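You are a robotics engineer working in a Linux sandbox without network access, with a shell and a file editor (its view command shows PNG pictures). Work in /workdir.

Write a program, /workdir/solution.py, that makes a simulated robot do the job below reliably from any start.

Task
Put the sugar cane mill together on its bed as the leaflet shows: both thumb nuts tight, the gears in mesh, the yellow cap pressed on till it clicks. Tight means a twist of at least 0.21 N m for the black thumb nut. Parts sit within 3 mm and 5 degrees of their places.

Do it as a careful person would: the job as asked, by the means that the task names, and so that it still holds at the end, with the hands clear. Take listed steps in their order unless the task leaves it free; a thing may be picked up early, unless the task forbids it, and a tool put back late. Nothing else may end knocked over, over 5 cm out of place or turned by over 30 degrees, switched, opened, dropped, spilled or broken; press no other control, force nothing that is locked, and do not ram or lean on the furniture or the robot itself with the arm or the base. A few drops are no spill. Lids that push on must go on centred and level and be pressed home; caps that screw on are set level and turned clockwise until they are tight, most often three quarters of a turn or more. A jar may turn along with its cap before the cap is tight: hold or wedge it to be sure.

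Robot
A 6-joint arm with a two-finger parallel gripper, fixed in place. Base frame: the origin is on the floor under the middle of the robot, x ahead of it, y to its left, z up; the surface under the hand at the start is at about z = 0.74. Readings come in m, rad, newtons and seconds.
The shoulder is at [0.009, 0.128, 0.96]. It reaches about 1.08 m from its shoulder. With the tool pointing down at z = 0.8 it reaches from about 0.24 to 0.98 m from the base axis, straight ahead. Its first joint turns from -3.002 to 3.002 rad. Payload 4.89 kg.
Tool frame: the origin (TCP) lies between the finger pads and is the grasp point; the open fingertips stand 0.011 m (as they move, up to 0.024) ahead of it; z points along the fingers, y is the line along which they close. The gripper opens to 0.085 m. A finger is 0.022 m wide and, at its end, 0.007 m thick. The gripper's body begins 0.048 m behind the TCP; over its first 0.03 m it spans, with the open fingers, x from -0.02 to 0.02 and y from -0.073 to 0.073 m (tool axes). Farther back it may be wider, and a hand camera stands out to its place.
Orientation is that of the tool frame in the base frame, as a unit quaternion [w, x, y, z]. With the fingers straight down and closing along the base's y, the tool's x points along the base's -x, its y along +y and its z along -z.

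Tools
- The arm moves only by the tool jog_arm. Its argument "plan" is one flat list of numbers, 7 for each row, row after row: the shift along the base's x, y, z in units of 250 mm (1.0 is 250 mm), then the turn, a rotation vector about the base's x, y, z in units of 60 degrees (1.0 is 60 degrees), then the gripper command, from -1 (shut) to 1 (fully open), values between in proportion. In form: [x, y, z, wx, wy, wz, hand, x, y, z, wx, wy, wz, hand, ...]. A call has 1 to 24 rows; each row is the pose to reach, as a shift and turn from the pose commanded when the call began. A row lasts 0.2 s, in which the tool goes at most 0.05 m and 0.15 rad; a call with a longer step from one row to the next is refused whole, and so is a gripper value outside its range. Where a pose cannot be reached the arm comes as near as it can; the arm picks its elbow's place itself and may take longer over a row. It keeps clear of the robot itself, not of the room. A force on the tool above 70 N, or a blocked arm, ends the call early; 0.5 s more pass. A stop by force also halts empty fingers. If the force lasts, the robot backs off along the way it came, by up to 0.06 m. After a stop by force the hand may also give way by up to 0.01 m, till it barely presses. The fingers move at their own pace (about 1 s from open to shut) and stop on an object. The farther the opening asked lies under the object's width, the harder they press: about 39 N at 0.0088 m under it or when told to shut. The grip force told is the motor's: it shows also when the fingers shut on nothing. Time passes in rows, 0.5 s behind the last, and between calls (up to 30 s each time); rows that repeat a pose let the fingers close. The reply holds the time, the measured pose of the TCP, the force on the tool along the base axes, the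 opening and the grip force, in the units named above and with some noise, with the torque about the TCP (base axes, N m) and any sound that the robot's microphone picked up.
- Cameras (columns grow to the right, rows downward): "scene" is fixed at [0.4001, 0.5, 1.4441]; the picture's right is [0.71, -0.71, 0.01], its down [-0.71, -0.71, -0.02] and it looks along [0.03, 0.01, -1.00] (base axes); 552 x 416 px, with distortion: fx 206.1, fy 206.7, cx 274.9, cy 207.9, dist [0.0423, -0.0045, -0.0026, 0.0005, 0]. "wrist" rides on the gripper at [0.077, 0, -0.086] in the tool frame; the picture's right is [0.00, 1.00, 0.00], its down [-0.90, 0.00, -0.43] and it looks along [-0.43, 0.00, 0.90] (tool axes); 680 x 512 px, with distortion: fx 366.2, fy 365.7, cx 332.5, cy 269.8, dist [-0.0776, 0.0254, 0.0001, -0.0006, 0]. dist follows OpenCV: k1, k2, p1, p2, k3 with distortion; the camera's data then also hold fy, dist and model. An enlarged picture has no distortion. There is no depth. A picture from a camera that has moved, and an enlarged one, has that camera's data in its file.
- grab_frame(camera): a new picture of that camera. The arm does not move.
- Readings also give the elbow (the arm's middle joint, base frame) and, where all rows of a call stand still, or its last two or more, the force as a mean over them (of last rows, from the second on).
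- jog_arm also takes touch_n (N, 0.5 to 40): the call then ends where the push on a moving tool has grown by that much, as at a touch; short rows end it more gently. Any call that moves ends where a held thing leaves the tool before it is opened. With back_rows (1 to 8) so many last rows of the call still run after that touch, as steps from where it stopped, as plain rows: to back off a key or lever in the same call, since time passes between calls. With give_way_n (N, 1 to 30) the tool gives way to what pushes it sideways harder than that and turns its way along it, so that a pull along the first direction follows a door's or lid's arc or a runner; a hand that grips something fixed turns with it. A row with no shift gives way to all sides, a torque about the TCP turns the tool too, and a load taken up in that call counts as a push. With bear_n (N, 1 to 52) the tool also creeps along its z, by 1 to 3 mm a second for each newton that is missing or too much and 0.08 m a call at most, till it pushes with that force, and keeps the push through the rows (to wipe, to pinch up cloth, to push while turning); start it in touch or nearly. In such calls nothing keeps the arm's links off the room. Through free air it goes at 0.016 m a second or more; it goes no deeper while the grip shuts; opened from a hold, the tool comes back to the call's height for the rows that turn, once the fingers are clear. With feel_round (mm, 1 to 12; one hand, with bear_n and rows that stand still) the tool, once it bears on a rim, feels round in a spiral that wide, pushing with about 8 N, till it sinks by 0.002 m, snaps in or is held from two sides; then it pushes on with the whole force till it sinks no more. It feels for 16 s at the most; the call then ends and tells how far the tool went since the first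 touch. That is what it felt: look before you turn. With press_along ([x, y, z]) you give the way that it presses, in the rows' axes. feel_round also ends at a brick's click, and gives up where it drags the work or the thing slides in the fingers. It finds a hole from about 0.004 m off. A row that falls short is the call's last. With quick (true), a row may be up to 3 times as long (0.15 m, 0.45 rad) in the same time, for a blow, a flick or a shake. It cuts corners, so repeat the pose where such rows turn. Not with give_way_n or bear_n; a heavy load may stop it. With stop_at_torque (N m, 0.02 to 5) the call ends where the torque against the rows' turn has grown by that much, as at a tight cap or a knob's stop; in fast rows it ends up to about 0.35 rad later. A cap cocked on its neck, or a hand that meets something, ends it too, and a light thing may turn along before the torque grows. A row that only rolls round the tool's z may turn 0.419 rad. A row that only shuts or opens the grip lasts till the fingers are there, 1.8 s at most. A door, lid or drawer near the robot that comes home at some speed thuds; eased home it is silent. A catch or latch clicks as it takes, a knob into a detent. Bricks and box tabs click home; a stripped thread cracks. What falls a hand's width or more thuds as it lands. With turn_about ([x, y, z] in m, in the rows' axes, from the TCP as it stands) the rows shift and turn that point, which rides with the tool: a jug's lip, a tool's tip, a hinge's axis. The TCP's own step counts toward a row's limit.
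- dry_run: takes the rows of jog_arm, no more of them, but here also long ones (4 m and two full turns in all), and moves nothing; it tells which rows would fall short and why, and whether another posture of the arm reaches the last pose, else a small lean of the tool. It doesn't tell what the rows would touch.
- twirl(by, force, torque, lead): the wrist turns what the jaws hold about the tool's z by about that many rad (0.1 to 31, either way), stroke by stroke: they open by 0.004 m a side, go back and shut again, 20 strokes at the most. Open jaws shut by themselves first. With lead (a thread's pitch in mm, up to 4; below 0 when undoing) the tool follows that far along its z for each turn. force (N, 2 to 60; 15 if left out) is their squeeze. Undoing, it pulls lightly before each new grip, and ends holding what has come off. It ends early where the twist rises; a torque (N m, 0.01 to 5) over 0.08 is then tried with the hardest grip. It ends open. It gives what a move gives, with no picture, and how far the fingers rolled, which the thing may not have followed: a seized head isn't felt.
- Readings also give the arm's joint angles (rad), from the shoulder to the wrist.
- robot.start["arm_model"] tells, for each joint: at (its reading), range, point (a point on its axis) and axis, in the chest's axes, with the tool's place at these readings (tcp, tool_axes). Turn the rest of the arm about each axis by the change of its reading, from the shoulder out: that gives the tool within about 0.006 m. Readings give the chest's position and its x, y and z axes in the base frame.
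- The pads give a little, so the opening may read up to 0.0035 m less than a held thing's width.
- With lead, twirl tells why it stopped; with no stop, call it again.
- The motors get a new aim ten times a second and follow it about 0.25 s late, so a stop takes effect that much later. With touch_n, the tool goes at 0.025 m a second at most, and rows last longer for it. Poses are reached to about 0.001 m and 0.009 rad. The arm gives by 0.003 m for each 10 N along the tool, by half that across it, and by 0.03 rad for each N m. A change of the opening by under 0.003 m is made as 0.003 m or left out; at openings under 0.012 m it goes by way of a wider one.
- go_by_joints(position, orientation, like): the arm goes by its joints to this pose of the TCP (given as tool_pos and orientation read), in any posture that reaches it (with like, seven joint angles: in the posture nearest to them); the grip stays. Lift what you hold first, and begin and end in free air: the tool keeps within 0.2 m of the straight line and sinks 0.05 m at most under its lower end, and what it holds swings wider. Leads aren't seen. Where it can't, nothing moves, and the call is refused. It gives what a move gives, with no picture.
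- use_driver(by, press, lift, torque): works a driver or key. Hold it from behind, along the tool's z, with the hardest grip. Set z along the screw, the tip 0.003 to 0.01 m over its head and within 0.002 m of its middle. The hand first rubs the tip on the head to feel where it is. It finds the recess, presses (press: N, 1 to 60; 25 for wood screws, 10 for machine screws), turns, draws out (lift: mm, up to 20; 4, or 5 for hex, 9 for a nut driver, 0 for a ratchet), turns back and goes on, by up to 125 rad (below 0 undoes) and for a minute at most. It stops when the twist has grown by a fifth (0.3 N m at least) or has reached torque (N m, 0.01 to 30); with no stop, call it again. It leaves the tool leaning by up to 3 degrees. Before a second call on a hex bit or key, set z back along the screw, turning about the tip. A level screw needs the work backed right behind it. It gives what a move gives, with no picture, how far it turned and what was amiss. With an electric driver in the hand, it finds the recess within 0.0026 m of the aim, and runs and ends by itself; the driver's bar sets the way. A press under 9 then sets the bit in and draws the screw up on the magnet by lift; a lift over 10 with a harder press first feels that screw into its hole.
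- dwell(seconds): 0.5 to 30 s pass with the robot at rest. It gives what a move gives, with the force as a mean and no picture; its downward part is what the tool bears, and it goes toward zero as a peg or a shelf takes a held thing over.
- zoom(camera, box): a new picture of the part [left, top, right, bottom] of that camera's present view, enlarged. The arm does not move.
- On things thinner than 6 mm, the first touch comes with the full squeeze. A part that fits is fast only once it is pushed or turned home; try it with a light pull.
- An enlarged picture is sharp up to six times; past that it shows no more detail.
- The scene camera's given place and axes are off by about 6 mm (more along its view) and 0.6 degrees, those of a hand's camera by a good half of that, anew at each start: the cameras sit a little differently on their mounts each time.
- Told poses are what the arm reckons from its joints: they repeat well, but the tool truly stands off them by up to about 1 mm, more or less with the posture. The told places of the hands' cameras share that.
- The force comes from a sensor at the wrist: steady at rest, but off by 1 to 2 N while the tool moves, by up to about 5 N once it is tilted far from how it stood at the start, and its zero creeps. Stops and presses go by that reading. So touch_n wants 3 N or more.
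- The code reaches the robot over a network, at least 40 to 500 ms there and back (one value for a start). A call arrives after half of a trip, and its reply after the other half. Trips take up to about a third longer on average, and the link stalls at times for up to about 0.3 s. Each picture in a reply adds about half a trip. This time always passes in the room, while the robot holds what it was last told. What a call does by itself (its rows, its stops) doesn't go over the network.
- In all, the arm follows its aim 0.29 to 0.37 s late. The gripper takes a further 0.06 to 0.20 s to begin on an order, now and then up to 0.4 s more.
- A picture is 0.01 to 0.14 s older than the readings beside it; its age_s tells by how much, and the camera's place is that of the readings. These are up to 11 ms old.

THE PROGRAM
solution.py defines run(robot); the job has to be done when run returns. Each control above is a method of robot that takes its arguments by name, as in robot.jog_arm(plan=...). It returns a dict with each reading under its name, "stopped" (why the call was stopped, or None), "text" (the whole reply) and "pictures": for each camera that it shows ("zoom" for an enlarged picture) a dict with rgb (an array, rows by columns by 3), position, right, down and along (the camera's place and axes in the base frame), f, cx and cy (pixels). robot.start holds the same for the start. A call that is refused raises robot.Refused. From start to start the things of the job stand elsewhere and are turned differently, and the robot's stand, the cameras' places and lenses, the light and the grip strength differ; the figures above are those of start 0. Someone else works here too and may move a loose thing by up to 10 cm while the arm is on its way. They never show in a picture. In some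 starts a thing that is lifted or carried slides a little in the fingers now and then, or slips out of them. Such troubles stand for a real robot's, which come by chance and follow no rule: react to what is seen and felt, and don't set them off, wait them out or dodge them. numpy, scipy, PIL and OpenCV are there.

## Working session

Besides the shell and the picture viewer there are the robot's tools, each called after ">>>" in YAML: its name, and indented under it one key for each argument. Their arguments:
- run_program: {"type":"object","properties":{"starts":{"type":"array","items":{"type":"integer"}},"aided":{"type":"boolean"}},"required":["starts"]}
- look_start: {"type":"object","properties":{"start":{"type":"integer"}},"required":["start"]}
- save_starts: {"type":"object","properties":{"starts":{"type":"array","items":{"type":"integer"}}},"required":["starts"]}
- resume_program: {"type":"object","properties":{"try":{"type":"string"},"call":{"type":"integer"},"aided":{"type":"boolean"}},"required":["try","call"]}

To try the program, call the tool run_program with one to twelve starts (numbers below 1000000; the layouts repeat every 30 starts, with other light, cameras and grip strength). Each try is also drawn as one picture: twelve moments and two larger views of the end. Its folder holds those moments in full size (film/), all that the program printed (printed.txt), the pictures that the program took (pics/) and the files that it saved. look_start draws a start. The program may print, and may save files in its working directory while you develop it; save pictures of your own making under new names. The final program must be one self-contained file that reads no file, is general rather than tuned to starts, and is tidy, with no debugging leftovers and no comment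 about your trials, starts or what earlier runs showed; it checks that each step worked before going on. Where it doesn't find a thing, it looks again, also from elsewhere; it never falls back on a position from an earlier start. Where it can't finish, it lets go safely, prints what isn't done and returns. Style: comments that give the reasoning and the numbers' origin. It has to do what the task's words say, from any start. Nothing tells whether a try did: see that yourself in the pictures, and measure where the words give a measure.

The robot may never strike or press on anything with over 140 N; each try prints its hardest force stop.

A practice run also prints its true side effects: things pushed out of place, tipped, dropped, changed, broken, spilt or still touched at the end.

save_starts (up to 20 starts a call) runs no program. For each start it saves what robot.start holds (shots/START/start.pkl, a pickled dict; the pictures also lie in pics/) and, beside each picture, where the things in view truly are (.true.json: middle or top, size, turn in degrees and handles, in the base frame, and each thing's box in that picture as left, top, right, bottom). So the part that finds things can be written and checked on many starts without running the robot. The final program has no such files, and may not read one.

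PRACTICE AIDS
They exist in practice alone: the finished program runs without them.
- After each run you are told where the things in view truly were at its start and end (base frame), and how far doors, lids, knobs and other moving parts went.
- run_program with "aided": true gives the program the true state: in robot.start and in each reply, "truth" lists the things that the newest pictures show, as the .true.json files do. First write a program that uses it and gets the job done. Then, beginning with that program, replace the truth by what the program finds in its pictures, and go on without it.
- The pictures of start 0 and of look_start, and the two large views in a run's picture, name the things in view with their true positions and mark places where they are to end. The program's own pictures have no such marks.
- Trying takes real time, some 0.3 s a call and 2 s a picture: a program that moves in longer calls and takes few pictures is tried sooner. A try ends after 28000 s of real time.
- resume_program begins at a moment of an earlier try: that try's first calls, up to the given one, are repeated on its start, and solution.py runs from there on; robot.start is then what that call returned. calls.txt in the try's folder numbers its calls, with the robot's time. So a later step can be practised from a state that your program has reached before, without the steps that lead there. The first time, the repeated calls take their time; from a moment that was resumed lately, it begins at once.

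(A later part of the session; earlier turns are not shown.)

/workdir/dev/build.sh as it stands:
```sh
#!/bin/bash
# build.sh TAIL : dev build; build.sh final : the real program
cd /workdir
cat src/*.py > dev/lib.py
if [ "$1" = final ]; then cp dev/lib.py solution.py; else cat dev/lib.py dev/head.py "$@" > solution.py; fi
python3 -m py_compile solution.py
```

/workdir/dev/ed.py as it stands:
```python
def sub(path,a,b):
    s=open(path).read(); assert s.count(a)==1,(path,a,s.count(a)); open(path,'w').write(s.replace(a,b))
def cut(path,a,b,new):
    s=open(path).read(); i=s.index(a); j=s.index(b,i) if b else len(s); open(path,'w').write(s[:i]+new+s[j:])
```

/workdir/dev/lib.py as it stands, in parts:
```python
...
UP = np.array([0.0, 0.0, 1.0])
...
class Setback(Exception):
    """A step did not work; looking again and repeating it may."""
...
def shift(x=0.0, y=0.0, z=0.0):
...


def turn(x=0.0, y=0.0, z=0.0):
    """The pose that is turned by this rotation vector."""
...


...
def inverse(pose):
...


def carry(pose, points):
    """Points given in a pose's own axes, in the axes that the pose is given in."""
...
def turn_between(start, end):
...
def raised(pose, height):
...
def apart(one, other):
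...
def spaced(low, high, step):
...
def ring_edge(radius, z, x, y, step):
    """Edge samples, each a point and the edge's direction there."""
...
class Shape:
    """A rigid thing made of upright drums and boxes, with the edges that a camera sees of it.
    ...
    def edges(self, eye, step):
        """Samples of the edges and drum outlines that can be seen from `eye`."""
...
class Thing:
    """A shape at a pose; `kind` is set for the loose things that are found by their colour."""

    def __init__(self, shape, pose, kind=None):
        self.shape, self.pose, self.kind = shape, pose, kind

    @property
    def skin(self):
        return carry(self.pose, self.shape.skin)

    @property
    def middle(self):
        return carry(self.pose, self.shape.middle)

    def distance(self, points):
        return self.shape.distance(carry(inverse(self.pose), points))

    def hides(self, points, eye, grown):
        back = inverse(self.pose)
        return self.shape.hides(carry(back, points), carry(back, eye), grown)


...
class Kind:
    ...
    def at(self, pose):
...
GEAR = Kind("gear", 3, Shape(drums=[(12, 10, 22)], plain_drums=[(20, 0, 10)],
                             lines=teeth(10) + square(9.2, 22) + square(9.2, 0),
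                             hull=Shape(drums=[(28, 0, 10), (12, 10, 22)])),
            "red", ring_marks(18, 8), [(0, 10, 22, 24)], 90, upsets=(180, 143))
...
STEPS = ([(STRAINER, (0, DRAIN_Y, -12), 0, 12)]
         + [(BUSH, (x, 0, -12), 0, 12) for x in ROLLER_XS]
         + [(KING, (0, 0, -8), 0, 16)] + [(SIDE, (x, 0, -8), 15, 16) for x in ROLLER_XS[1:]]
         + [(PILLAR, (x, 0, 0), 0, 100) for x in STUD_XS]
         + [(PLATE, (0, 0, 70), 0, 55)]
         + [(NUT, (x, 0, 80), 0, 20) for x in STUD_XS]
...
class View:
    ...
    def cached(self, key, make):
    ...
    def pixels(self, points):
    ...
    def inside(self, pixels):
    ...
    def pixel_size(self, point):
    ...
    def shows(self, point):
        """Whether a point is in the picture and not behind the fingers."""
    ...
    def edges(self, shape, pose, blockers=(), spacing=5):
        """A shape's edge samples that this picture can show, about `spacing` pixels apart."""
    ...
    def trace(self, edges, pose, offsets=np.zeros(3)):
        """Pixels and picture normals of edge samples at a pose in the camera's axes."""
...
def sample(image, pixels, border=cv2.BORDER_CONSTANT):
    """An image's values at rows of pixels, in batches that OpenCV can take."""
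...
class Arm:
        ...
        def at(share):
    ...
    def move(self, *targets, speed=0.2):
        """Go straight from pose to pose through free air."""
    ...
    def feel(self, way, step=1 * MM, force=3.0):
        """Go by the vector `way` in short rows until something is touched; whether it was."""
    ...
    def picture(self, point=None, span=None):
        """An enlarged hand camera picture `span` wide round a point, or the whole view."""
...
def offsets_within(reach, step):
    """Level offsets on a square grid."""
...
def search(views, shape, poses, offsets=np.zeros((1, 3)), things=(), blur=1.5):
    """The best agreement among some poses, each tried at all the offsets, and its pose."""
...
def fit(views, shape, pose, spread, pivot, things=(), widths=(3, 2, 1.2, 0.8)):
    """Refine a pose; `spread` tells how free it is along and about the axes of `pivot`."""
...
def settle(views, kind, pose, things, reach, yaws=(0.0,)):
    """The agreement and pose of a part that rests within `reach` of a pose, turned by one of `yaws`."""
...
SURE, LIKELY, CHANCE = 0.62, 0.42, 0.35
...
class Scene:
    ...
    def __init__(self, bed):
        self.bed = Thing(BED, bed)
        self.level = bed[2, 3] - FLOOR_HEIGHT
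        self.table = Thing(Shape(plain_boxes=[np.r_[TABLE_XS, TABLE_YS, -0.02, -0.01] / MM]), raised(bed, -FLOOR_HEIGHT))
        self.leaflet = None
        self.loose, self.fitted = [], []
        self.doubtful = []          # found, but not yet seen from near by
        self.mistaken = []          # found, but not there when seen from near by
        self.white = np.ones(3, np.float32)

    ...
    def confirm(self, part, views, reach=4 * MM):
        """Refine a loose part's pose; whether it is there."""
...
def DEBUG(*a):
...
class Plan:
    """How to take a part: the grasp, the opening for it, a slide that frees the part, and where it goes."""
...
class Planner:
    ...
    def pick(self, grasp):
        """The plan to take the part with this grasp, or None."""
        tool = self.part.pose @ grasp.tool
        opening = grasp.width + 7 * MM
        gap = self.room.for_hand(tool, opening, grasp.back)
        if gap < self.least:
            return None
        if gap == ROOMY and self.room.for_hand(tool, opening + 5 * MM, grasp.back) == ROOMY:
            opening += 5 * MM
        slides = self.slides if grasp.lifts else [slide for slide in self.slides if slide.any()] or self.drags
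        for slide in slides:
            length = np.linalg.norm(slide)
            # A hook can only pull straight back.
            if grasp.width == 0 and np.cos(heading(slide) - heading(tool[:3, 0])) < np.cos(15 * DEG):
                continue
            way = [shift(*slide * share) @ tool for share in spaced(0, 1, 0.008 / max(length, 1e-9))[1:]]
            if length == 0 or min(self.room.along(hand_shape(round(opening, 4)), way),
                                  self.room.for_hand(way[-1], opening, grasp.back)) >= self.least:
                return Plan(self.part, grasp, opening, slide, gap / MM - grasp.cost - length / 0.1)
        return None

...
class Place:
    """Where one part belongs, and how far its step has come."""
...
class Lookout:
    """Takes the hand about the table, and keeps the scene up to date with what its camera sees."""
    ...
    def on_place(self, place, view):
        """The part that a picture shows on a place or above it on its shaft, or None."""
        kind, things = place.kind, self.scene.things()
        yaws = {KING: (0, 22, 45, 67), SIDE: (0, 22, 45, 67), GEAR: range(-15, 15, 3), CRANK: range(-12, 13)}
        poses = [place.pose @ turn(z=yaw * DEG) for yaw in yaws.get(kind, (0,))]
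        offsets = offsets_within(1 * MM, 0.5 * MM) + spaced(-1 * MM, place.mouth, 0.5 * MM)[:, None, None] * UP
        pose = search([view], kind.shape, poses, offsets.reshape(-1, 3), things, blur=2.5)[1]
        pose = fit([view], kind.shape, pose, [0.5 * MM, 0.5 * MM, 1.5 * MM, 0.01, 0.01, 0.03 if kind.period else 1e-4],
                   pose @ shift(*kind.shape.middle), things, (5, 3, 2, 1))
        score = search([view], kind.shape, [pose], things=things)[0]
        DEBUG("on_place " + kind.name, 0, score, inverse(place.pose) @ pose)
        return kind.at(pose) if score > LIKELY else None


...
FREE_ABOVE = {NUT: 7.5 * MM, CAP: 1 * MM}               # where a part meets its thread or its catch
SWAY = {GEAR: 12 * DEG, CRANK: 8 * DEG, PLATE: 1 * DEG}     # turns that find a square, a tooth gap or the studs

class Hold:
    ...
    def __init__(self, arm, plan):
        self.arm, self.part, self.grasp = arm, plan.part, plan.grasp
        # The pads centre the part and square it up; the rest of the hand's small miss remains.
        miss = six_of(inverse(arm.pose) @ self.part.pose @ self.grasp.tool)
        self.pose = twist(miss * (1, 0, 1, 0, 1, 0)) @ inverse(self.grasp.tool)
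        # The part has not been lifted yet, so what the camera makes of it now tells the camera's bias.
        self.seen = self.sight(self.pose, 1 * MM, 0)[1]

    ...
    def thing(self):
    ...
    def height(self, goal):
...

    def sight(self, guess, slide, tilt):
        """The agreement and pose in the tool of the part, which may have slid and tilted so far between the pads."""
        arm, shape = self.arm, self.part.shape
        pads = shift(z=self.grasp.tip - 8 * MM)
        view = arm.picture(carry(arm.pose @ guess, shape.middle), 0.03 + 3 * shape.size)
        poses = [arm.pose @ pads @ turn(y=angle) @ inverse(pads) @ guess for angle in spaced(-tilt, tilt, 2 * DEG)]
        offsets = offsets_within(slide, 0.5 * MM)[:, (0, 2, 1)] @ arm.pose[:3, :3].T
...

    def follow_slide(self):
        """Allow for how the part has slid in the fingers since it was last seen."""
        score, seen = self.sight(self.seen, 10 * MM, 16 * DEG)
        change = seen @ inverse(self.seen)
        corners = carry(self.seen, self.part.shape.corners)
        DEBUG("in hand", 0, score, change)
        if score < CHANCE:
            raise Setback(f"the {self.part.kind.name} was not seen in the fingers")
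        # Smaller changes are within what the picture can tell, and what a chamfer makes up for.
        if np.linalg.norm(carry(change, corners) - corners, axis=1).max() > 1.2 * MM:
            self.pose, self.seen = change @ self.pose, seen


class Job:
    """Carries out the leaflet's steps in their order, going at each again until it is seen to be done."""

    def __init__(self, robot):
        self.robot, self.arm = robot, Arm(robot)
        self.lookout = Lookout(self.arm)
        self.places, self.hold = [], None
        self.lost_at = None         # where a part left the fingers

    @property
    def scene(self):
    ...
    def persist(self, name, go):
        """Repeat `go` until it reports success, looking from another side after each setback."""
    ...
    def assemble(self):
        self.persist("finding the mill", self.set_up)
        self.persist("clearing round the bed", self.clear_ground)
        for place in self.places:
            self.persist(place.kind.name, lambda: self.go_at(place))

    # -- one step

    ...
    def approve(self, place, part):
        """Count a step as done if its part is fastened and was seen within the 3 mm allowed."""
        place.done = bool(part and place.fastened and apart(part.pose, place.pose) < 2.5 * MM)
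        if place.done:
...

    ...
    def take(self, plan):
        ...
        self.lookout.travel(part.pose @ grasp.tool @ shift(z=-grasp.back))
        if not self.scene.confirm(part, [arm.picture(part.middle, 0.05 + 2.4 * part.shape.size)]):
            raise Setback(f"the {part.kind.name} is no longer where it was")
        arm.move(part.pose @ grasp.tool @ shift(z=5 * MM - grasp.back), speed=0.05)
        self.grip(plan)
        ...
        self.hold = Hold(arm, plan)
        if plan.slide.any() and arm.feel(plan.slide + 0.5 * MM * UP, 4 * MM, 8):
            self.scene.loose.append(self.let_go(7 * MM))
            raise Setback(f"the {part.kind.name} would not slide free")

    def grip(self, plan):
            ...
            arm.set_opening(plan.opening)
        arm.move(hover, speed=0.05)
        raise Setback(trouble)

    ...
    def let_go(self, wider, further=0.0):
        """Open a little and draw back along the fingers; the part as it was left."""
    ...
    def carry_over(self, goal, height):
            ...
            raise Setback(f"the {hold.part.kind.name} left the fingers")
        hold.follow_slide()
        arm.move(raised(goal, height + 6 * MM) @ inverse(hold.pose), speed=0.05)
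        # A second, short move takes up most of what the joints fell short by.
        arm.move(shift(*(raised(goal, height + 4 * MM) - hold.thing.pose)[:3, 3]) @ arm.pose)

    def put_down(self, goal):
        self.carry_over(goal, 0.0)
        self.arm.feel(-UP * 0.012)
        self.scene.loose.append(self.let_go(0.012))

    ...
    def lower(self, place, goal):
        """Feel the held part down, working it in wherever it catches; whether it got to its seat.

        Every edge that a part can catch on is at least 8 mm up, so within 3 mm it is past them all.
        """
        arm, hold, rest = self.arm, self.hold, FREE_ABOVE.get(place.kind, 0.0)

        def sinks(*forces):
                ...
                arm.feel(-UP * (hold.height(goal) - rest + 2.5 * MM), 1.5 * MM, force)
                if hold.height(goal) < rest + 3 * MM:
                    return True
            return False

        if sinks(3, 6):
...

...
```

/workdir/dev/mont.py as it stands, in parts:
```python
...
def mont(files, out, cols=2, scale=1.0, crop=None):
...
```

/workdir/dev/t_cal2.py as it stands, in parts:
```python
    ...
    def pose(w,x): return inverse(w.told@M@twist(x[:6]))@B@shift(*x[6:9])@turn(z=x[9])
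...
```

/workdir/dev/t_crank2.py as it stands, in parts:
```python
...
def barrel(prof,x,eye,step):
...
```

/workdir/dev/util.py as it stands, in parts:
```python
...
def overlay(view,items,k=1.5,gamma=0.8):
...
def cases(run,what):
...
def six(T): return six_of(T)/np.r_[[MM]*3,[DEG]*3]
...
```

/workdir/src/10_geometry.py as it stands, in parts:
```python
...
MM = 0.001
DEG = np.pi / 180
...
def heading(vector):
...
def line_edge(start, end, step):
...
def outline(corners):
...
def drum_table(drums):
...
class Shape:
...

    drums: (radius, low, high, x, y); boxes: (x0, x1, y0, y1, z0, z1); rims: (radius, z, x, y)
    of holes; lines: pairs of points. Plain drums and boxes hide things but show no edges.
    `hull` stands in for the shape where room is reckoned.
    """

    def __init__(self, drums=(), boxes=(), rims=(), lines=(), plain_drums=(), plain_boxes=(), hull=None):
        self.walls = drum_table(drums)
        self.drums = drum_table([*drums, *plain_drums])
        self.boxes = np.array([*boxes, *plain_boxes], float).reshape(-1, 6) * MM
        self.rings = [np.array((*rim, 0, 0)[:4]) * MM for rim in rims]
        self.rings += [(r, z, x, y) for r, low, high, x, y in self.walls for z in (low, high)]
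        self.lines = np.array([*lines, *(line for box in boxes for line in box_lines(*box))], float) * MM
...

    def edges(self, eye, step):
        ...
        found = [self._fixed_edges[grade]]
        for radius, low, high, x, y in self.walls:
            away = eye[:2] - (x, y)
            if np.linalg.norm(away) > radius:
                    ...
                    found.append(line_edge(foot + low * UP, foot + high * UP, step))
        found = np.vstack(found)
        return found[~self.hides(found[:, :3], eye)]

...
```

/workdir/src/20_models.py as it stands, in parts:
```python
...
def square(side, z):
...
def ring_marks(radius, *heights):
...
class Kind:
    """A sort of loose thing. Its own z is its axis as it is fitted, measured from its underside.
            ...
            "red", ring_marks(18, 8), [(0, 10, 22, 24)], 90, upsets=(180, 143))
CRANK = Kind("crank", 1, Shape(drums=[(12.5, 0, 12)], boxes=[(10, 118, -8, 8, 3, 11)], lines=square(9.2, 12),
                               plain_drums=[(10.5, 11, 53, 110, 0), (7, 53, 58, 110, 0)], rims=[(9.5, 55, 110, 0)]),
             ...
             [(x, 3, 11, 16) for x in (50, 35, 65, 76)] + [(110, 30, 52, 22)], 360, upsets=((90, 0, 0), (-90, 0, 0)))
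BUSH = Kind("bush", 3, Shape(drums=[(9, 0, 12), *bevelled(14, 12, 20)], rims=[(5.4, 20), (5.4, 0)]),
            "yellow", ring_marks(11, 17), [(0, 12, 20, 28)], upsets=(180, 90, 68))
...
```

View /tmp/m.png

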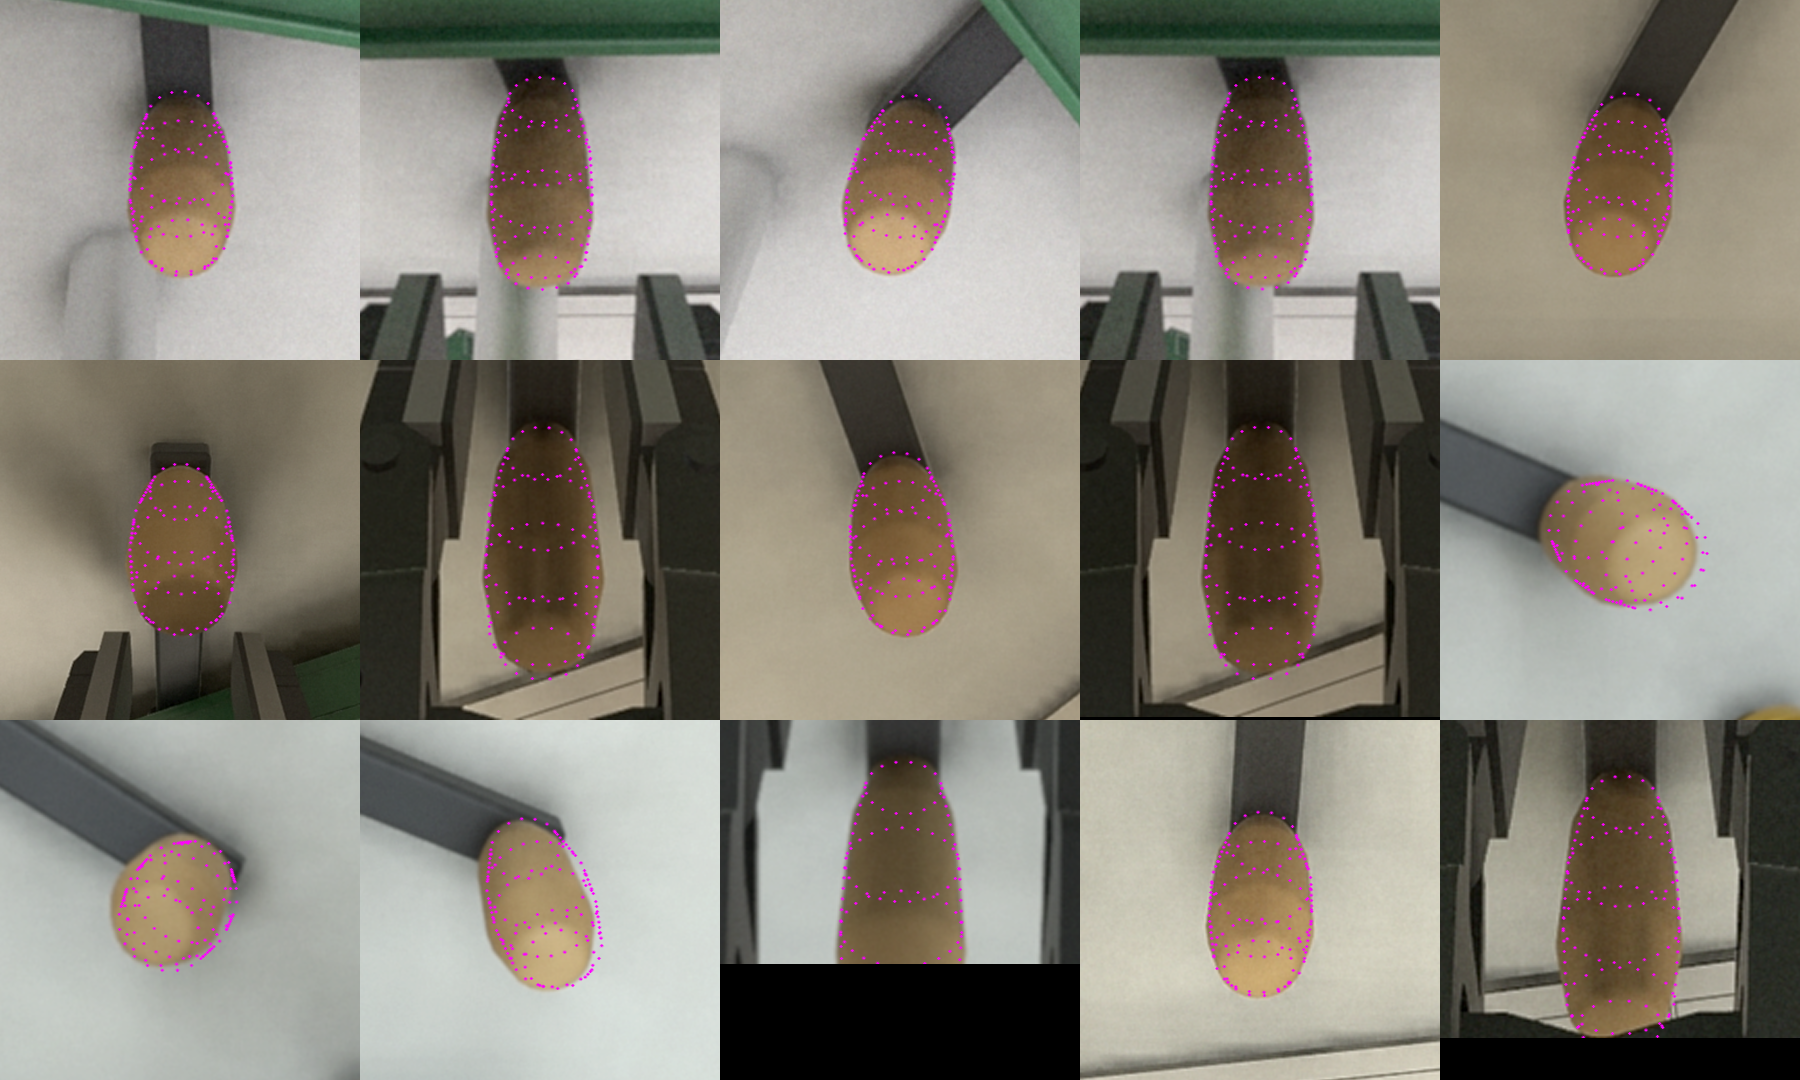

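```bash
cd /workdir/dev && cat >> t_crank2.py <<'EOF'
def mk(q): return np.array([(q[0],11),(q[1],q[2]),(q[3],q[4]),(q[5],q[6]),(q[7],58)])*MM
def cost(q,poses,blur):
    tot=0
    for c,P in zip(C,poses):
        v=c['view']; eye=carry(inverse(P),v.pose[:3,3])
        E=barrel(mk(q),q[8]*MM,eye,1*MM); E=E[v.inside(v.pixels(carry(P,E[:,:3])))]
        # strength of the gradient across the edge
        px,n=v.trace(E,inverse(v.pose)@P)
        T=v.cached(('t',blur),lambda:cv2.GaussianBlur(v.tones,(0,0),blur))
        g=np.linalg.norm(sample(T,(px+n)[None])-sample(T,(px-n)[None]),axis=2)[0]
        tot+=np.sqrt(g).mean()
    return -tot/len(C)
q=np.array([7,9.5,20,11.5,42,9,55,7,108.]); poses=[c['pose'] for c in C]
known=[c['pic'].count('start16')>0 for c in C]
for blur in (3,2,1,1):
    for i,c in enumerate(C):
        if known[i]: continue
        C0=C; C=[c]
        r=minimize(lambda d:cost(q,[poses[i]@shift(d[0]*MM,d[1]*MM)],blur),[0,0],method='Nelder-Mead',options=dict(initial_simplex=[[0,0],[2,0],[0,.5]])); poses[i]=poses[i]@shift(*r.x*MM); C=C0
    r=minimize(cost,q,args=(poses,blur),method='Powell',bounds=[(a-b,a+b) for a,b in zip(q,(1,1,4,1,4,1,2,1,2))],options=dict(maxfev=600)); q=r.x; print(blur,q.round(1),r.fun)
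ims=[]
for c,P in zip(C,poses):
    v=c['view']; eye=carry(inverse(P),v.pose[:3,3])
    E=np.vstack([barrel(mk(q),q[8]*MM,eye,2*MM)]+[ring_edge(r,z,q[8]*MM,0,3*MM) for r,z in mk(q)[[0,-2,-1]]])
    u=v.pixels(carry(P,(.11,0,.035))); h=int(0.04/v.pixel_size(carry(P,(.11,0,.035))))
    k=360/(2*h); im=overlay(v,[(E,P),(v.edges(Shape(boxes=[(10,118,-8,8,3,11)]),P),P,(0,255,255))],k=k); im=cv2.copyMakeBorder(im,180,180,180,180,0); x,y=(u*k).astype(int)
    if v.inside(u): ims.append(im[y:y+360,x:x+360])
mont(ims[:15],'/tmp/m.png',5)
EOF
OMP_NUM_THREADS=1 timeout 560 python3 t_crank2.py
```

```text
3 [  8.   10.1  22.6  11.3  44.8   9.3  55.3   6.8 107.8] -0.4629795
2 [  7.5  10.3  21.6  11.2  45.8   9.1  55.5   6.9 107.9] -0.5381212
1 [  7.3  10.3  21.5  11.2  45.7   9.   55.9   7.  107.9] -0.6430231
1 [  7.2  10.4  21.5  11.3  45.8   8.8  55.8   6.9 107.9] -0.64476717
```

View /tmp/m.png

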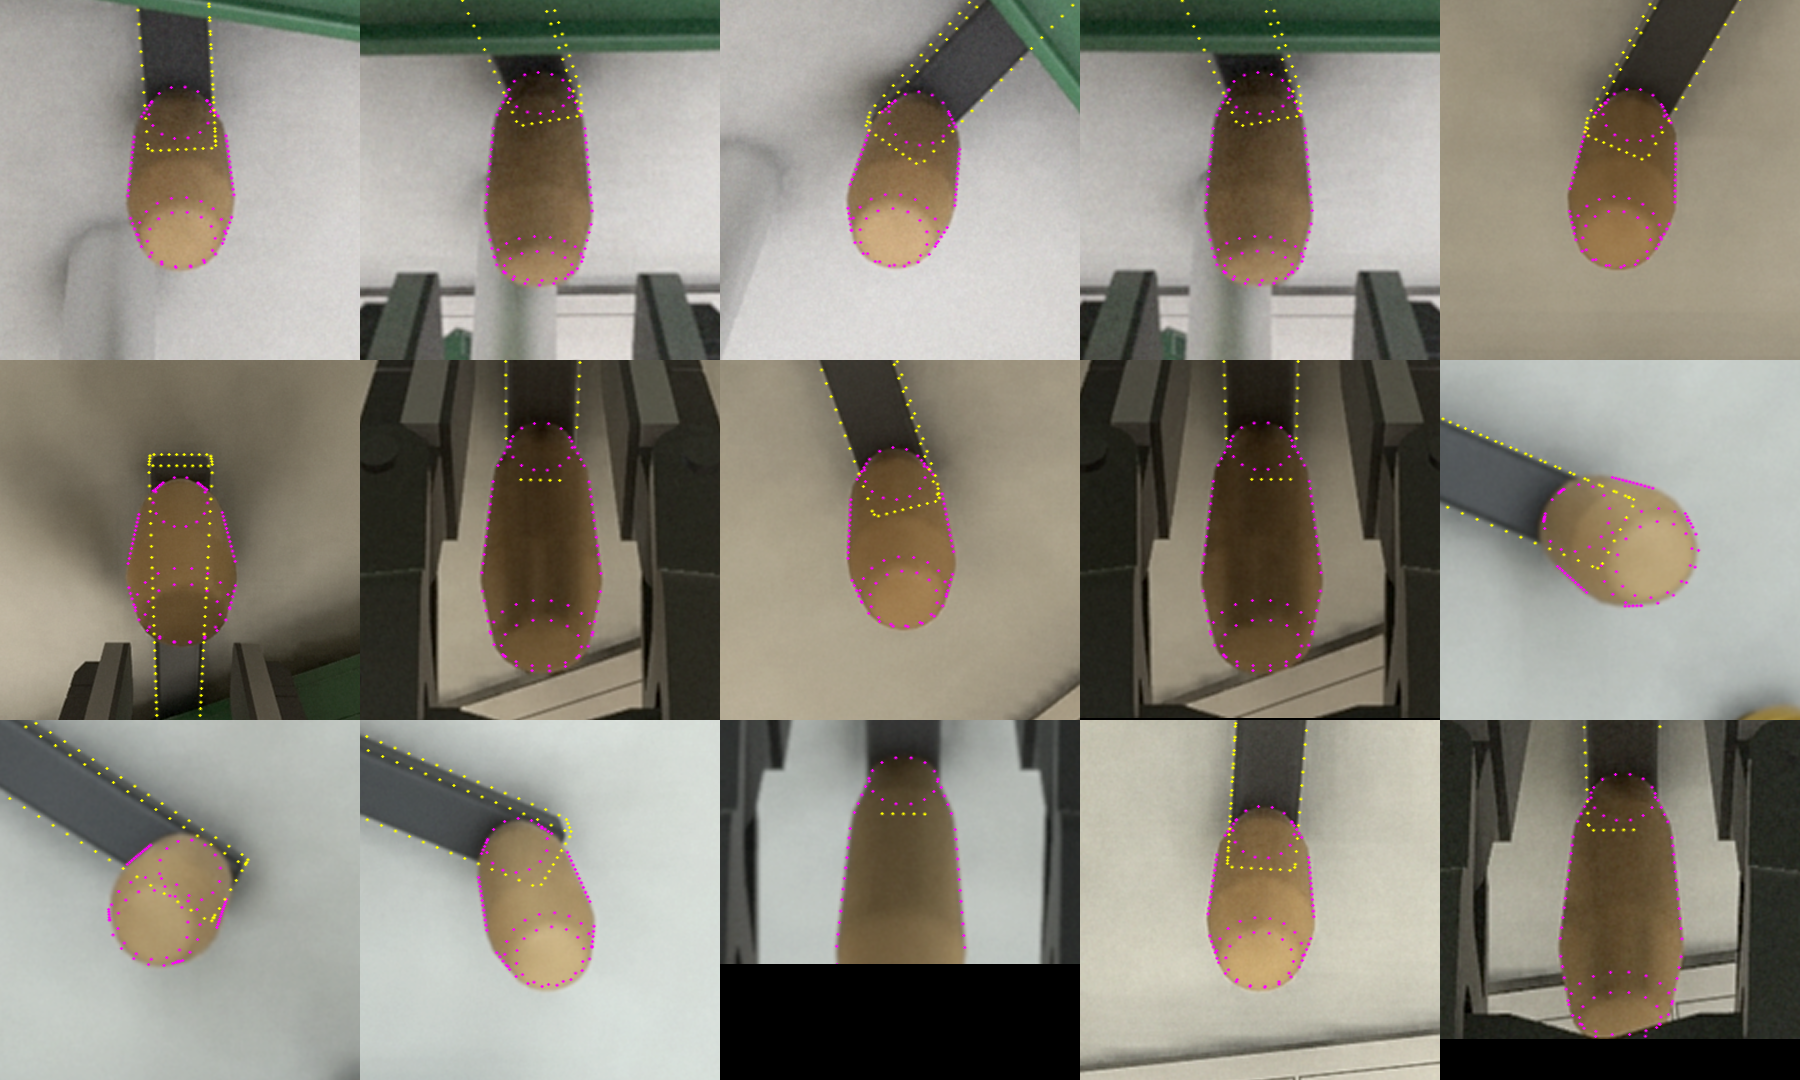

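```bash
cd /workdir/dev && cp -r ../src src_bak2 && python3 - <<'EOF'
from ed import *
g='../src/10_geometry.py'
sub(g,'''    drums: (radius, low, high, x, y); boxes: (x0, x1, y0, y1, z0, z1); rims: (radius, z, x, y)
    of holes; lines: pairs of points. Plain drums and boxes hide things but show no edges.
    `hull` stands in for the shape where room is reckoned.
    """

    def __init__(self, drums=(), boxes=(), rims=(), lines=(), plain_drums=(), plain_boxes=(), hull=None):
        self.walls = drum_table(drums)
''','''    drums: (radius, low, high, x, y); boxes: (x0, x1, y0, y1, z0, z1); rims: (radius, z, x, y)
    of holes; lines: pairs of points. Plain drums and boxes hide things but show no edges; tapers
    (lower radius, upper radius, low, high, x, y) show only their outline. `hull` stands in for the
    shape where room is reckoned.
    """

    def __init__(self, drums=(), boxes=(), rims=(), lines=(), plain_drums=(), plain_boxes=(), tapers=(), hull=None):
        self.walls = [(drum[0], *drum) for drum in drum_table(drums)] + [np.multiply(row, MM) for row in tapers]
''')
sub(g,'for r, low, high, x, y in self.walls for z in (low, high)]','for r, low, high, x, y in drum_table(drums) for z in (low, high)]')
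cut(g,'        for radius, low, high, x, y in self.walls:\n            away','        found = np.vstack(found)','''        for lower, upper, low, high, x, y in self.walls:
            # The outline runs along the tangents from the eye to the wall, drawn out to the eye's height.
            away, radius = eye[:2] - (x, y), lower + (upper - lower) * (eye[2] - low) / (high - low)
            if np.linalg.norm(away) > abs(radius):
                half = np.arccos(radius / np.linalg.norm(away))
                for angle in (heading(away) - half, heading(away) + half):
                    out = np.array([np.cos(angle), np.sin(angle), 0])
                    found.append(line_edge(lower * out + (x, y, low), upper * out + (x, y, high), step))
''')
m='../src/20_models.py'
cut(m,'CRANK = Kind(','BUSH = Kind(','''ARM = dict(drums=[(12.5, 0, 12)], boxes=[(10, 117, -8, 8, 3, 11)])
HANDLE = dict(tapers=[(7.2, 10.4, 11, 21.5, 108, 0), (10.4, 11.3, 21.5, 46, 108, 0), (11.3, 8.8, 46, 56, 108, 0)],
              plain_drums=[(7.2, 11, 22, 108, 0), (10.4, 21.5, 47, 108, 0), (8.8, 46, 56, 108, 0)],
              rims=[(7.2, 11.2, 108, 0), (8.8, 56, 108, 0)])
CRANK = Kind("crank", 1, Shape(**ARM, **HANDLE, lines=square(9.2, 12),
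                               hull=Shape(**ARM, plain_drums=[(11, 11, 53, 108, 0), (7.5, 53, 58, 108, 0)])),
             "wood dark shade", np.add(ring_marks(6, 25, 45), (108, 0, 0)),
             [(x, 3, 11, 16) for x in (50, 35, 65, 76)] + [(108, 30, 52, 22)], 360, upsets=((90, 0, 0), (-90, 0, 0)))
''')
EOF
./build.sh tail_trace.py 2>/dev/null || ./build.sh dev/tail_trace.py; cat > t_crank.py <<'EOF'
from util import *
for run in ('013_start4','013_start10','013_start16','013_start0'):
    for c in [c for c in cases(run,'confirm') if c['kind'] is CRANK][:9]:
        s,p=settle([c['view']],CRANK,c['guess'],c['things'],c['reach'])
        t=[t for t in c['truth'] if 'crank' in t['name']][0]
        print(run,c['n'],round(s,2),((carry(p,CRANK.shape.middle)-t['centre'])@p[:3,:3]*1e3).round(1),round(heading(p[:3,0])/DEG-t['yaw'],1),'old',((carry(c['pose'],CRANK.shape.middle)-t['centre'])@p[:3,:3]*1e3).round(1))
EOF
python3 t_crank.py
```

```text
013_start4 36 0.72 [-0.1 -1.   0.6] -0.2 old [-2.  -1.1  0.6]
013_start4 47 0.73 [-0.  -0.9  0.6] -0.4 old [-2.1 -0.8  0.6]
013_start4 50 0.64 [-1.3  2.7  0.6] -4.3 old [-2.  -1.   0.6]
013_start4 54 0.73 [-0.2 -2.5  0.6] 1.5 old [-2.3 -2.2  0.6]
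013_start4 57 0.64 [-1.6  2.1  0.6] -3.2 old [-2.1 -2.4  0.6]
013_start4 61 0.73 [0.1 0.6 0.6] -2.0 old [-2.   0.3  0.5]
013_start4 64 0.62 [-1.6  3.2  0.5] -4.6 old [-2.   0.2  0.6]
013_start4 68 0.79 [-0.4 -2.   0.5] 0.6 old [-2.4 -1.8  0.5]
013_start4 71 0.63 [-1.5  2.3  0.5] -3.9 old [-2.2 -2.   0.5]
013_start10 43 0.81 [ 1.2 -0.5  1.3] -0.2 old [-0.7 -0.5  1.2]
013_start10 47 0.61 [ 1.4 -0.2  1.1] -0.7 old [-1.2 -0.4  1. ]
013_start10 58 0.83 [ 0.9 -1.6  1.3] 0.7 old [-1.1 -1.5  1.3]
013_start10 61 0.74 [ 0.  -0.5  1.2] 0.1 old [ 0.8 -0.5  1.2]
013_start10 72 0.83 [ 1.2 -0.7  1. ] -0.0 old [-0.7 -0.7  1. ]
013_start10 75 0.72 [ 0.2 -1.   0.9] 0.1 old [ 0.8 -0.9  0.9]
013_start10 87 0.79 [ 1.  -1.1  0.9] 0.1 old [-0.4 -1.2  0.9]
013_start10 91 0.78 [ 0.4 -0.6  0.8] 0.2 old [ 0.7 -0.6  0.8]
013_start10 102 0.83 [ 1.  -0.5  1. ] 0.1 old [-0.9 -0.5  0.9]
013_start16 46 0.83 [-1.4 -0.9  0. ] -0.3 old [-1.1 -0.9  0.2]
013_start16 48 0.82 [-1.3 -1.   0.1] -0.3 old [-1.  -1.   0.3]
013_start16 67 0.82 [-1.4 -0.9  0.2] -0.3 old [-1.7 -0.9  0. ]
013_start16 397 0.82 [-1.2 -0.6  0.1] -0.3 old [-2.  -0.7 -0.1]
013_start16 615 0.84 [-1.4 -1.  -0.1] -0.2 old [-1.4 -0.8 -0.1]
013_start16 618 0.84 [-1.  -1.1 -0.2] -0.5 old [-1.  -1.  -0.1]
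013_start0 41 0.83 [-1.   2.3 -0.9] -0.3 old [-2.8  2.2 -1. ]
013_start0 44 0.74 [-1.1  2.  -1.1] -0.3 old [ 0.1  2.  -1.1]
013_start0 77 0.84 [-0.5  0.5 -0.8] 0.4 old [-2.4  0.4 -0.8]
013_start0 80 0.75 [-0.7  1.2 -0.9] 0.1 old [-1.1  1.2 -0.9]
013_start0 91 0.81 [-1.   2.1 -0.8] -0.3 old [-3.   2.2 -0.7]
013_start0 94 0.78 [-0.7  1.5 -0.8] 0.1 old [ 1.4  1.5 -0.8]
013_start0 105 0.82 [-1.   1.3 -0.6] -0.2 old [-2.3  1.2 -1. ]
013_start0 108 0.78 [-1.6  1.4 -1.1] -0.0 old [-0.4  1.5 -1.1]
013_start0 119 0.76 [-1.1  1.9 -0.7] 0.4 old [-2.   1.8 -1.2]
```

```bash
cd /workdir/dev && cat > t_sight2.py <<'EOF'
from util import *
def follow(v,k,held,tip,SP):
    tool=v.tool; pose=tool@held; shape=k.shape; pads=tool@shift(z=tip-8*MM)
    def sight(slide,tilt):
        poses=[pads@turn(y=a)@inverse(pads)@pose for a in spaced(-tilt,tilt,2*DEG)]
        offsets=offsets_within(slide,0.5*MM)[:,(0,2,1)]@tool[:3,:3].T
        p=search([v],shape,poses,offsets,blur=2.5)[1]
        p=fit([v],shape,p,[SP[0]*MM,0.3*MM,SP[0]*MM,0.005,SP[1],0.04 if k is GEAR else 0.003],pads,widths=(3,2,1))
        return search([v],shape,[p])[0],inverse(tool)@p
    kept=search([v],shape,[pose],offsets_within(0.7*MM,0.35*MM)@tool[:3,:3].T)[0]
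    return kept,*sight(10*MM,16*DEG)
run=sys.argv[1]
C=cases(run,'sight')
for c in C:
    if c['first']: held=c['pose']; continue
    v,k=c['view'],c['kind']; out=[]
    if c['n'] in (98,118,407,495,562,605,366): continue
    for d in ((0,0,0),(0,2,0),(0,5,0),(2,0,0),(-3,3,0),(0,0,4),(0,3,-9)):
        pads=shift(z=c['tip']-8*MM)
        g=inverse(shift(d[0]*MM,0,d[1]*MM)@pads@turn(y=d[2]*DEG)@inverse(pads))@held
        kept,s,p=follow(v,k,g,c['tip'],(1,0.02))
        e=six(p@inverse(held)); o=(p-held)[:3,3]*1e3
        out.append(f'{s-kept:5.2f}({o[0]:4.1f},{o[2]:4.1f},{e[4]:4.1f})')
    print(c['n'],k.name[:9].ljust(9),*out,flush=True)
EOF
export OMP_NUM_THREADS=1; time timeout 570 python3 t_sight2.py 013_start16; timeout 100 python3 t_sight2.py 013_start0
```

```text
58 strainer   0.00(-0.1, 0.3,-0.3)  0.33(-0.1, 0.3,-0.3)  0.62(-0.0, 0.2,-0.3)  0.50(-0.1, 0.3,-0.4)  0.11(-0.0, 0.2,-0.3)  0.02(-0.1, 0.3,-0.3)  0.54(-0.1, 0.3,-0.4)
77 bush       0.02(-0.7,-0.2,-1.4)  0.05(-0.7,-0.2,-1.4)  0.63(-0.7,-0.2,-1.4)  0.26(-0.7,-0.2,-1.4)  0.18(-0.7,-0.2,-1.4) -0.00(-0.7,-0.2,-1.4)  0.52(-0.7,-0.2,-1.4)
141 king roll -0.01( 0.0,-0.2,-0.1) -0.00( 0.0,-0.2,-0.1)  0.20( 0.0,-0.2,-0.1)  0.04( 0.0,-0.2,-0.1)  0.10( 0.0,-0.2,-0.1)  0.17( 0.0,-0.2,-0.1)  0.35( 0.0,-0.1,-0.1)
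164 king roll -0.02( 0.4, 0.0, 0.1)  0.02( 0.4, 0.0, 0.1)  0.19( 0.4, 0.0, 0.0)  0.05( 0.4,-0.0, 0.0)  0.11( 2.7, 0.3, 5.0)  0.09( 0.4, 0.0, 0.1)  0.26( 2.6, 0.3, 4.8)
201 king roll -0.06(-0.7,-1.1,-1.2)  0.01( 0.5, 0.9, 0.5)  0.20( 1.1, 1.5, 1.1)  0.02( 1.1, 1.5, 1.1) -0.00(-0.8,-1.2,-1.2) -0.01(-0.7,-1.1,-1.2)  0.56( 0.5, 0.8, 0.4)
220 king roll  0.02( 1.0, 2.6, 1.9)  0.07( 1.0, 2.8, 2.0)  0.18( 0.8, 1.7, 1.4)  0.08( 1.0, 2.6, 1.9)  0.11( 0.8, 1.7, 1.3)  0.14( 1.0, 2.6, 1.9)  0.38( 0.8, 2.0, 1.5)
240 side roll  0.01( 0.7,-2.6,-0.5)  0.01( 0.7,-2.0,-0.3)  0.15( 0.7,-2.0,-0.3)  0.10( 0.7,-2.0,-0.3)  0.02( 0.7,-2.0,-0.3)  0.20( 0.7,-2.6,-0.5)  0.28( 0.7,-2.4,-0.4)
323 side roll  0.01(-0.0, 0.7, 0.1)  0.09(-0.1, 0.8, 0.1)  0.40(-0.1, 0.8, 0.1)  0.24(-0.1, 0.8, 0.1)  0.08(-0.1, 0.8, 0.1)  0.14(-0.0, 0.7, 0.1)  0.43(-0.1, 0.8, 0.1)
346 side roll  0.02( 0.9,-0.1, 1.1)  0.14( 0.9,-0.1, 1.0)  0.43( 0.7,-0.2, 0.5)  0.28( 0.9,-0.1, 1.0)  0.11( 0.9,-0.1, 1.0)  0.12( 0.9,-0.1, 1.1)  0.54( 1.0,-0.0, 1.4)
386 pillar     0.00( 0.2,-0.2, 0.0)  0.08( 0.2,-0.2, 0.0)  0.36( 0.2,-0.2, 0.0)  0.17( 0.2,-0.2, 0.0)  0.10( 0.2,-0.2, 0.0)  0.09( 0.2,-0.2, 0.0)  0.47( 0.3,-0.3,-0.0)
429 top plate -0.00( 0.1,-0.2,-0.0)  0.02( 0.1,-0.2,-0.0)  0.42( 0.5,-0.7, 0.4)  0.13( 0.1,-0.1,-0.1)  0.06( 0.5,-0.7, 0.4)  0.16( 0.1,-0.2,-0.0)  0.46( 0.1,-0.1,-0.0)
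472 thumb nut  0.00(-0.6, 0.7,-0.9)  0.41(-0.6, 0.7,-0.9)  0.76(-0.5, 0.7,-0.8)  0.60(-0.5, 0.7,-0.8)  0.17(-0.6, 0.7,-0.9)  0.11(-0.6, 0.7,-0.9)  0.68(-0.5, 0.6,-0.8)
518 gear       0.01(-0.6, 0.4, 0.1)  0.10(-0.7, 0.5, 0.1)  0.57(-0.5, 0.4, 0.2)  0.17(-0.6, 0.5, 0.2)  0.10(-0.3, 0.2, 0.2)  0.09(-0.6, 0.4, 0.1)  0.47(-0.5, 0.4, 0.2)
625 crank     -0.00( 0.7,-1.1, 0.6)  0.01( 0.2,-1.1,-2.2)  0.21( 0.4,-1.5,-2.1)  0.14( 0.5,-1.0,-0.5)  0.06( 0.8,-1.2, 0.5) -0.00( 0.7,-1.1, 0.6)  0.38( 0.5,-1.4,-1.4)
659 cap        0.03( 0.7,-0.8, 2.1)  0.11( 0.7,-0.8, 2.1)  0.55( 0.7,-0.8, 2.1)  0.45( 0.6,-0.8, 2.1)  0.22( 0.7,-0.9, 2.1)  0.11( 0.7,-0.8, 2.1)  0.53( 0.6,-0.8, 2.0)
67 side roll -0.15(12.0,12.7,12.8) -0.05(12.4,11.8,12.8)  0.27(14.1, 8.5,13.0) -0.07(11.5,16.1,13.4)  0.00(13.4,10.3,13.0)  0.06( 0.3, 0.2, 0.1)  0.56(13.9,11.4,13.7)
185 crank      0.02( 1.8,-2.9, 2.7)  0.05( 0.1,-2.8,-5.8)  0.04( 1.6,-3.1, 0.7)  0.21( 0.1,-2.7,-5.8)  0.03( 1.8,-3.0, 2.7)  0.04( 1.8,-2.9, 2.7)  0.26( 0.2,-3.0,-5.4)
real	1m46.983s
user	1m43.345s
sys	0m6.265s
```

```bash
cd /workdir/dev && python3 - <<'EOF'
from ed import *
j='../src/90_job.py'
cut(j,'        # The part has not been lifted yet','    @property\n    def thing','\n')
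cut(j,'    def sight(self, guess','class Job:','''    def follow_slide(self):
        """Look at the part and allow for how it has slid or tilted between the pads; whether it was seen."""
        arm, shape, pose = self.arm, self.part.shape, self.thing.pose
        pads, axes = arm.pose @ shift(z=self.grasp.tip - 8 * MM), arm.pose[:3, :3].T
        views = [arm.picture(carry(pose, shape.middle), 0.03 + 3 * shape.size)]
        spread = [1 * MM, 0.3 * MM, 1 * MM, 0.005, 0.02, 0.04 if self.part.kind is GEAR else 0.003]
        # Depth and tilt show poorly, so the simpler explanations get a head start: no change, then a plain slide.
        options = [(search(views, shape, [pose], offsets_within(0.7 * MM, 0.35 * MM) @ axes)[0] + 0.08, pose)]
        for tilt, credit in ((0, 0.02), (16 * DEG, 0)):
            poses = [pads @ turn(y=angle) @ inverse(pads) @ pose for angle in spaced(-tilt, tilt, 2 * DEG)]
            slid = search(views, shape, poses, offsets_within(0.01, 0.5 * MM)[:, (0, 2, 1)] @ axes, blur=2.5)[1]
            slid = fit(views, shape, slid, spread, pads, widths=(3, 2, 1))
            options.append((search(views, shape, [slid])[0] + credit, slid))
        score, pose = max(options, key=first)
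        DEBUG("in hand " + str([round(float(s), 2) for s, _ in options]), 0, score, inverse(arm.pose) @ pose @ inverse(self.pose))
        if score > LIKELY:
            self.pose = inverse(arm.pose) @ pose
        return score > LIKELY


''')
sub(j,'''SWAY = {''','''# Every edge that a part can catch on is 9 mm or more above its seat. Nearer than this it is past
# them all and its own weight takes it home, while a picture tells its height to 4 mm only.
PAST_CATCHES = 5.5 * MM
SWAY = {''')
sub(j,'''        self.lost_at = None         # where a part left the fingers
''','''        self.lost_at = None         # where a part left the fingers
        self.missed_at = None       # where the look from just above last failed to show a part
''')
sub(j,'''        self.persist("clearing round the bed", self.clear_ground)
''','''        try:
            self.persist("clearing round the bed", self.clear_ground)
        except GiveUp as reason:
            print(f"{reason}; going on all the same")
''')
sub(j,'''        """Count a step as done if its part is fastened and was seen within the 3 mm allowed."""
        place.done = bool(part and place.fastened and apart(part.pose, place.pose) < 2.5 * MM)''','''        """Count a step as done if its part is fastened and was seen down on its seat."""
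        place.done = bool(part and place.fastened and apart(part.pose, place.pose) < PAST_CATCHES)''')
sub(j,'''        if not self.scene.confirm(part, [arm.picture(part.middle, 0.05 + 2.4 * part.shape.size)]):
            raise Setback(f"the {part.kind.name} is no longer where it was")
''','''        seen = self.scene.confirm(part, [arm.picture(part.middle, 0.05 + 2.4 * part.shape.size)])
        # If a better view has found it at the same place since it was missed, this view is just a poor one.
        if not seen and (self.missed_at is None or apart(self.missed_at, part.pose) > 3 * MM):
            self.missed_at = part.pose
            raise Setback(f"the {part.kind.name} is no longer where it was")
        self.missed_at = None
''')
sub(j,'''        if plan.slide.any() and arm.feel(plan.slide + 0.5 * MM * UP, 4 * MM, 8):
            self.scene.loose.append(self.let_go(7 * MM))
''','''        # A part under the bed rubs on it with some 10 N.
        if plan.slide.any() and arm.feel(plan.slide + 0.5 * MM * UP, 3 * MM, 22):
            self.scene.failed.append(arm.pose)
            self.scene.loose.append(self.let_go(7 * MM))
''')
sub(j,'''        arm.move(hover, speed=0.05)
        raise Setback(trouble)''','''        self.scene.failed.append(tool)
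        arm.move(hover, speed=0.05)
        raise Setback(trouble)''')
sub(j,'''        hold.follow_slide()
        arm.move(raised(goal, height + 6 * MM) @ inverse(hold.pose), speed=0.05)
        # A second, short move takes up most of what the joints fell short by.
        arm.move(shift(*(raised(goal, height + 4 * MM) - hold.thing.pose)[:3, 3]) @ arm.pose)
''','''        # A part that is not seen may hang lower than is thought, so the rest of its way is left to touch.
        if hold.follow_slide():
            arm.move(raised(goal, height + 6 * MM) @ inverse(hold.pose), speed=0.05)
            # A second, short move takes up most of what the joints fell short by.
            arm.move(shift(*(raised(goal, height + 4 * MM) - hold.thing.pose)[:3, 3]) @ arm.pose)
''')
sub(j,'self.arm.feel(-UP * 0.012)','self.arm.feel(-UP * (self.hold.height(goal) + 8 * MM))')
sub(j,'''        """Feel the held part down, working it in wherever it catches; whether it got to its seat.

        Every edge that a part can catch on is at least 8 mm up, so within 3 mm it is past them all.
        """''','''        """Feel the held part down, working it in wherever it catches; whether it got to its seat."""''')
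sub(j,'''                if hold.height(goal) < rest + 3 * MM:
                    return True
            return False
''','''                if hold.height(goal) < rest + 2 * MM:
                    break
            return hold.height(goal) < rest + PAST_CATCHES
''')
sub('../src/60_scene.py','''        self.white = np.ones''','''        self.failed = []            # tool poses at which a grasp did not work
        self.white = np.ones''')
sub('../src/70_plan.py','''                return Plan(self.part, grasp, opening, slide, gap / MM - grasp.cost - length / 0.1)''','''                failures = sum(apart(tool, other) < 8 * MM and np.linalg.norm(turn_between(tool, other)) < 25 * DEG
                               for other in self.scene.failed)
                return Plan(self.part, grasp, opening, slide, gap / MM - grasp.cost - length / 0.1 - 3 * failures)''')
sub('../src/80_look.py','''[0.5 * MM, 0.5 * MM, 1.5 * MM, 0.01, 0.01, 0.03 if kind.period else 1e-4],
                   pose @ shift(*kind.shape.middle), things, (5, 3, 2, 1))''','''[0.3 * MM, 0.3 * MM, 1 * MM, 0.003, 0.003, 0.03 if kind.period else 1e-4],
                   pose @ shift(*kind.shape.middle), things, (3, 2, 1))''')
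sub('../src/80_look.py','offsets_within(1 * MM, 0.5 * MM) + spaced','offsets_within(0.5 * MM, 0.5 * MM) + spaced')
EOF
./build.sh dev/tail_trace.py; cat > t_absent.py <<'EOF'
from util import *
C=cases('013_start16','on_place')
B=C[0]['things'][0].pose; places=[Place(B,*s) for s in STEPS]
class Sc:
    def things(s): return s.t
lo=Lookout(None); lo.scene=Sc()
import lib
res=[]
lib.DEBUG=lambda n,t,s,p:res.append((round(float(s),2),round(p[2,3]*1e3,1)))
last={}
for c in C: last[min(range(17),key=lambda k:apart(places[k].pose,c['place'])+(places[k].kind is not c['kind']))]=c
for k,c in sorted(last.items()):
    lo.scene.t=c['things']+[c['kind'].at(c['place'])]
    out=[]
    for p in places[k+1:k+4]:
        if c['view'].shows(carry(p.pose,p.kind.shape.middle)):
            lo.on_place(p,c['view']); out.append((p.kind.name,res[-1]))
    print(k,c['kind'].name,out,flush=True)
EOF
OMP_NUM_THREADS=1 python3 t_absent.py
```

```text
0 strainer []
1 bush []
2 bush [('side roller', (-0.01, np.float64(15.0)))]
3 bush [('side roller', (0.03, np.float64(15.1)))]
4 king roller [('side roller', (-0.02, np.float64(-1.2))), ('side roller', (0.06, np.float64(-1.7))), ('pillar', (0.16, np.float64(80.4)))]
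5 side roller [('side roller', (-0.02, np.float64(-0.9))), ('pillar', (0.08, np.float64(97.4)))]
6 side roller [('pillar', (0.07, np.float64(-1.5))), ('top plate', (0.15, np.float64(-1.4)))]
7 pillar [('thumb nut', (0.09, np.float64(6.6)))]
8 pillar [('thumb nut', (-0.01, np.float64(-1.5)))]
9 top plate [('thumb nut', (0.06, np.float64(19.6))), ('thumb nut', (0.14, np.float64(19.0))), ('gear', (0.09, np.float64(42.0)))]
10 thumb nut []
11 thumb nut []
12 gear [('gear', (0.11, np.float64(-3.5))), ('gear', (0.13, np.float64(-2.5)))]
13 gear []
14 gear [('crank', (0.2, np.float64(5.4))), ('cap', (0.11, np.float64(7.0)))]
15 crank [('cap', (0.27, np.float64(-0.3)))]
16 cap []
```

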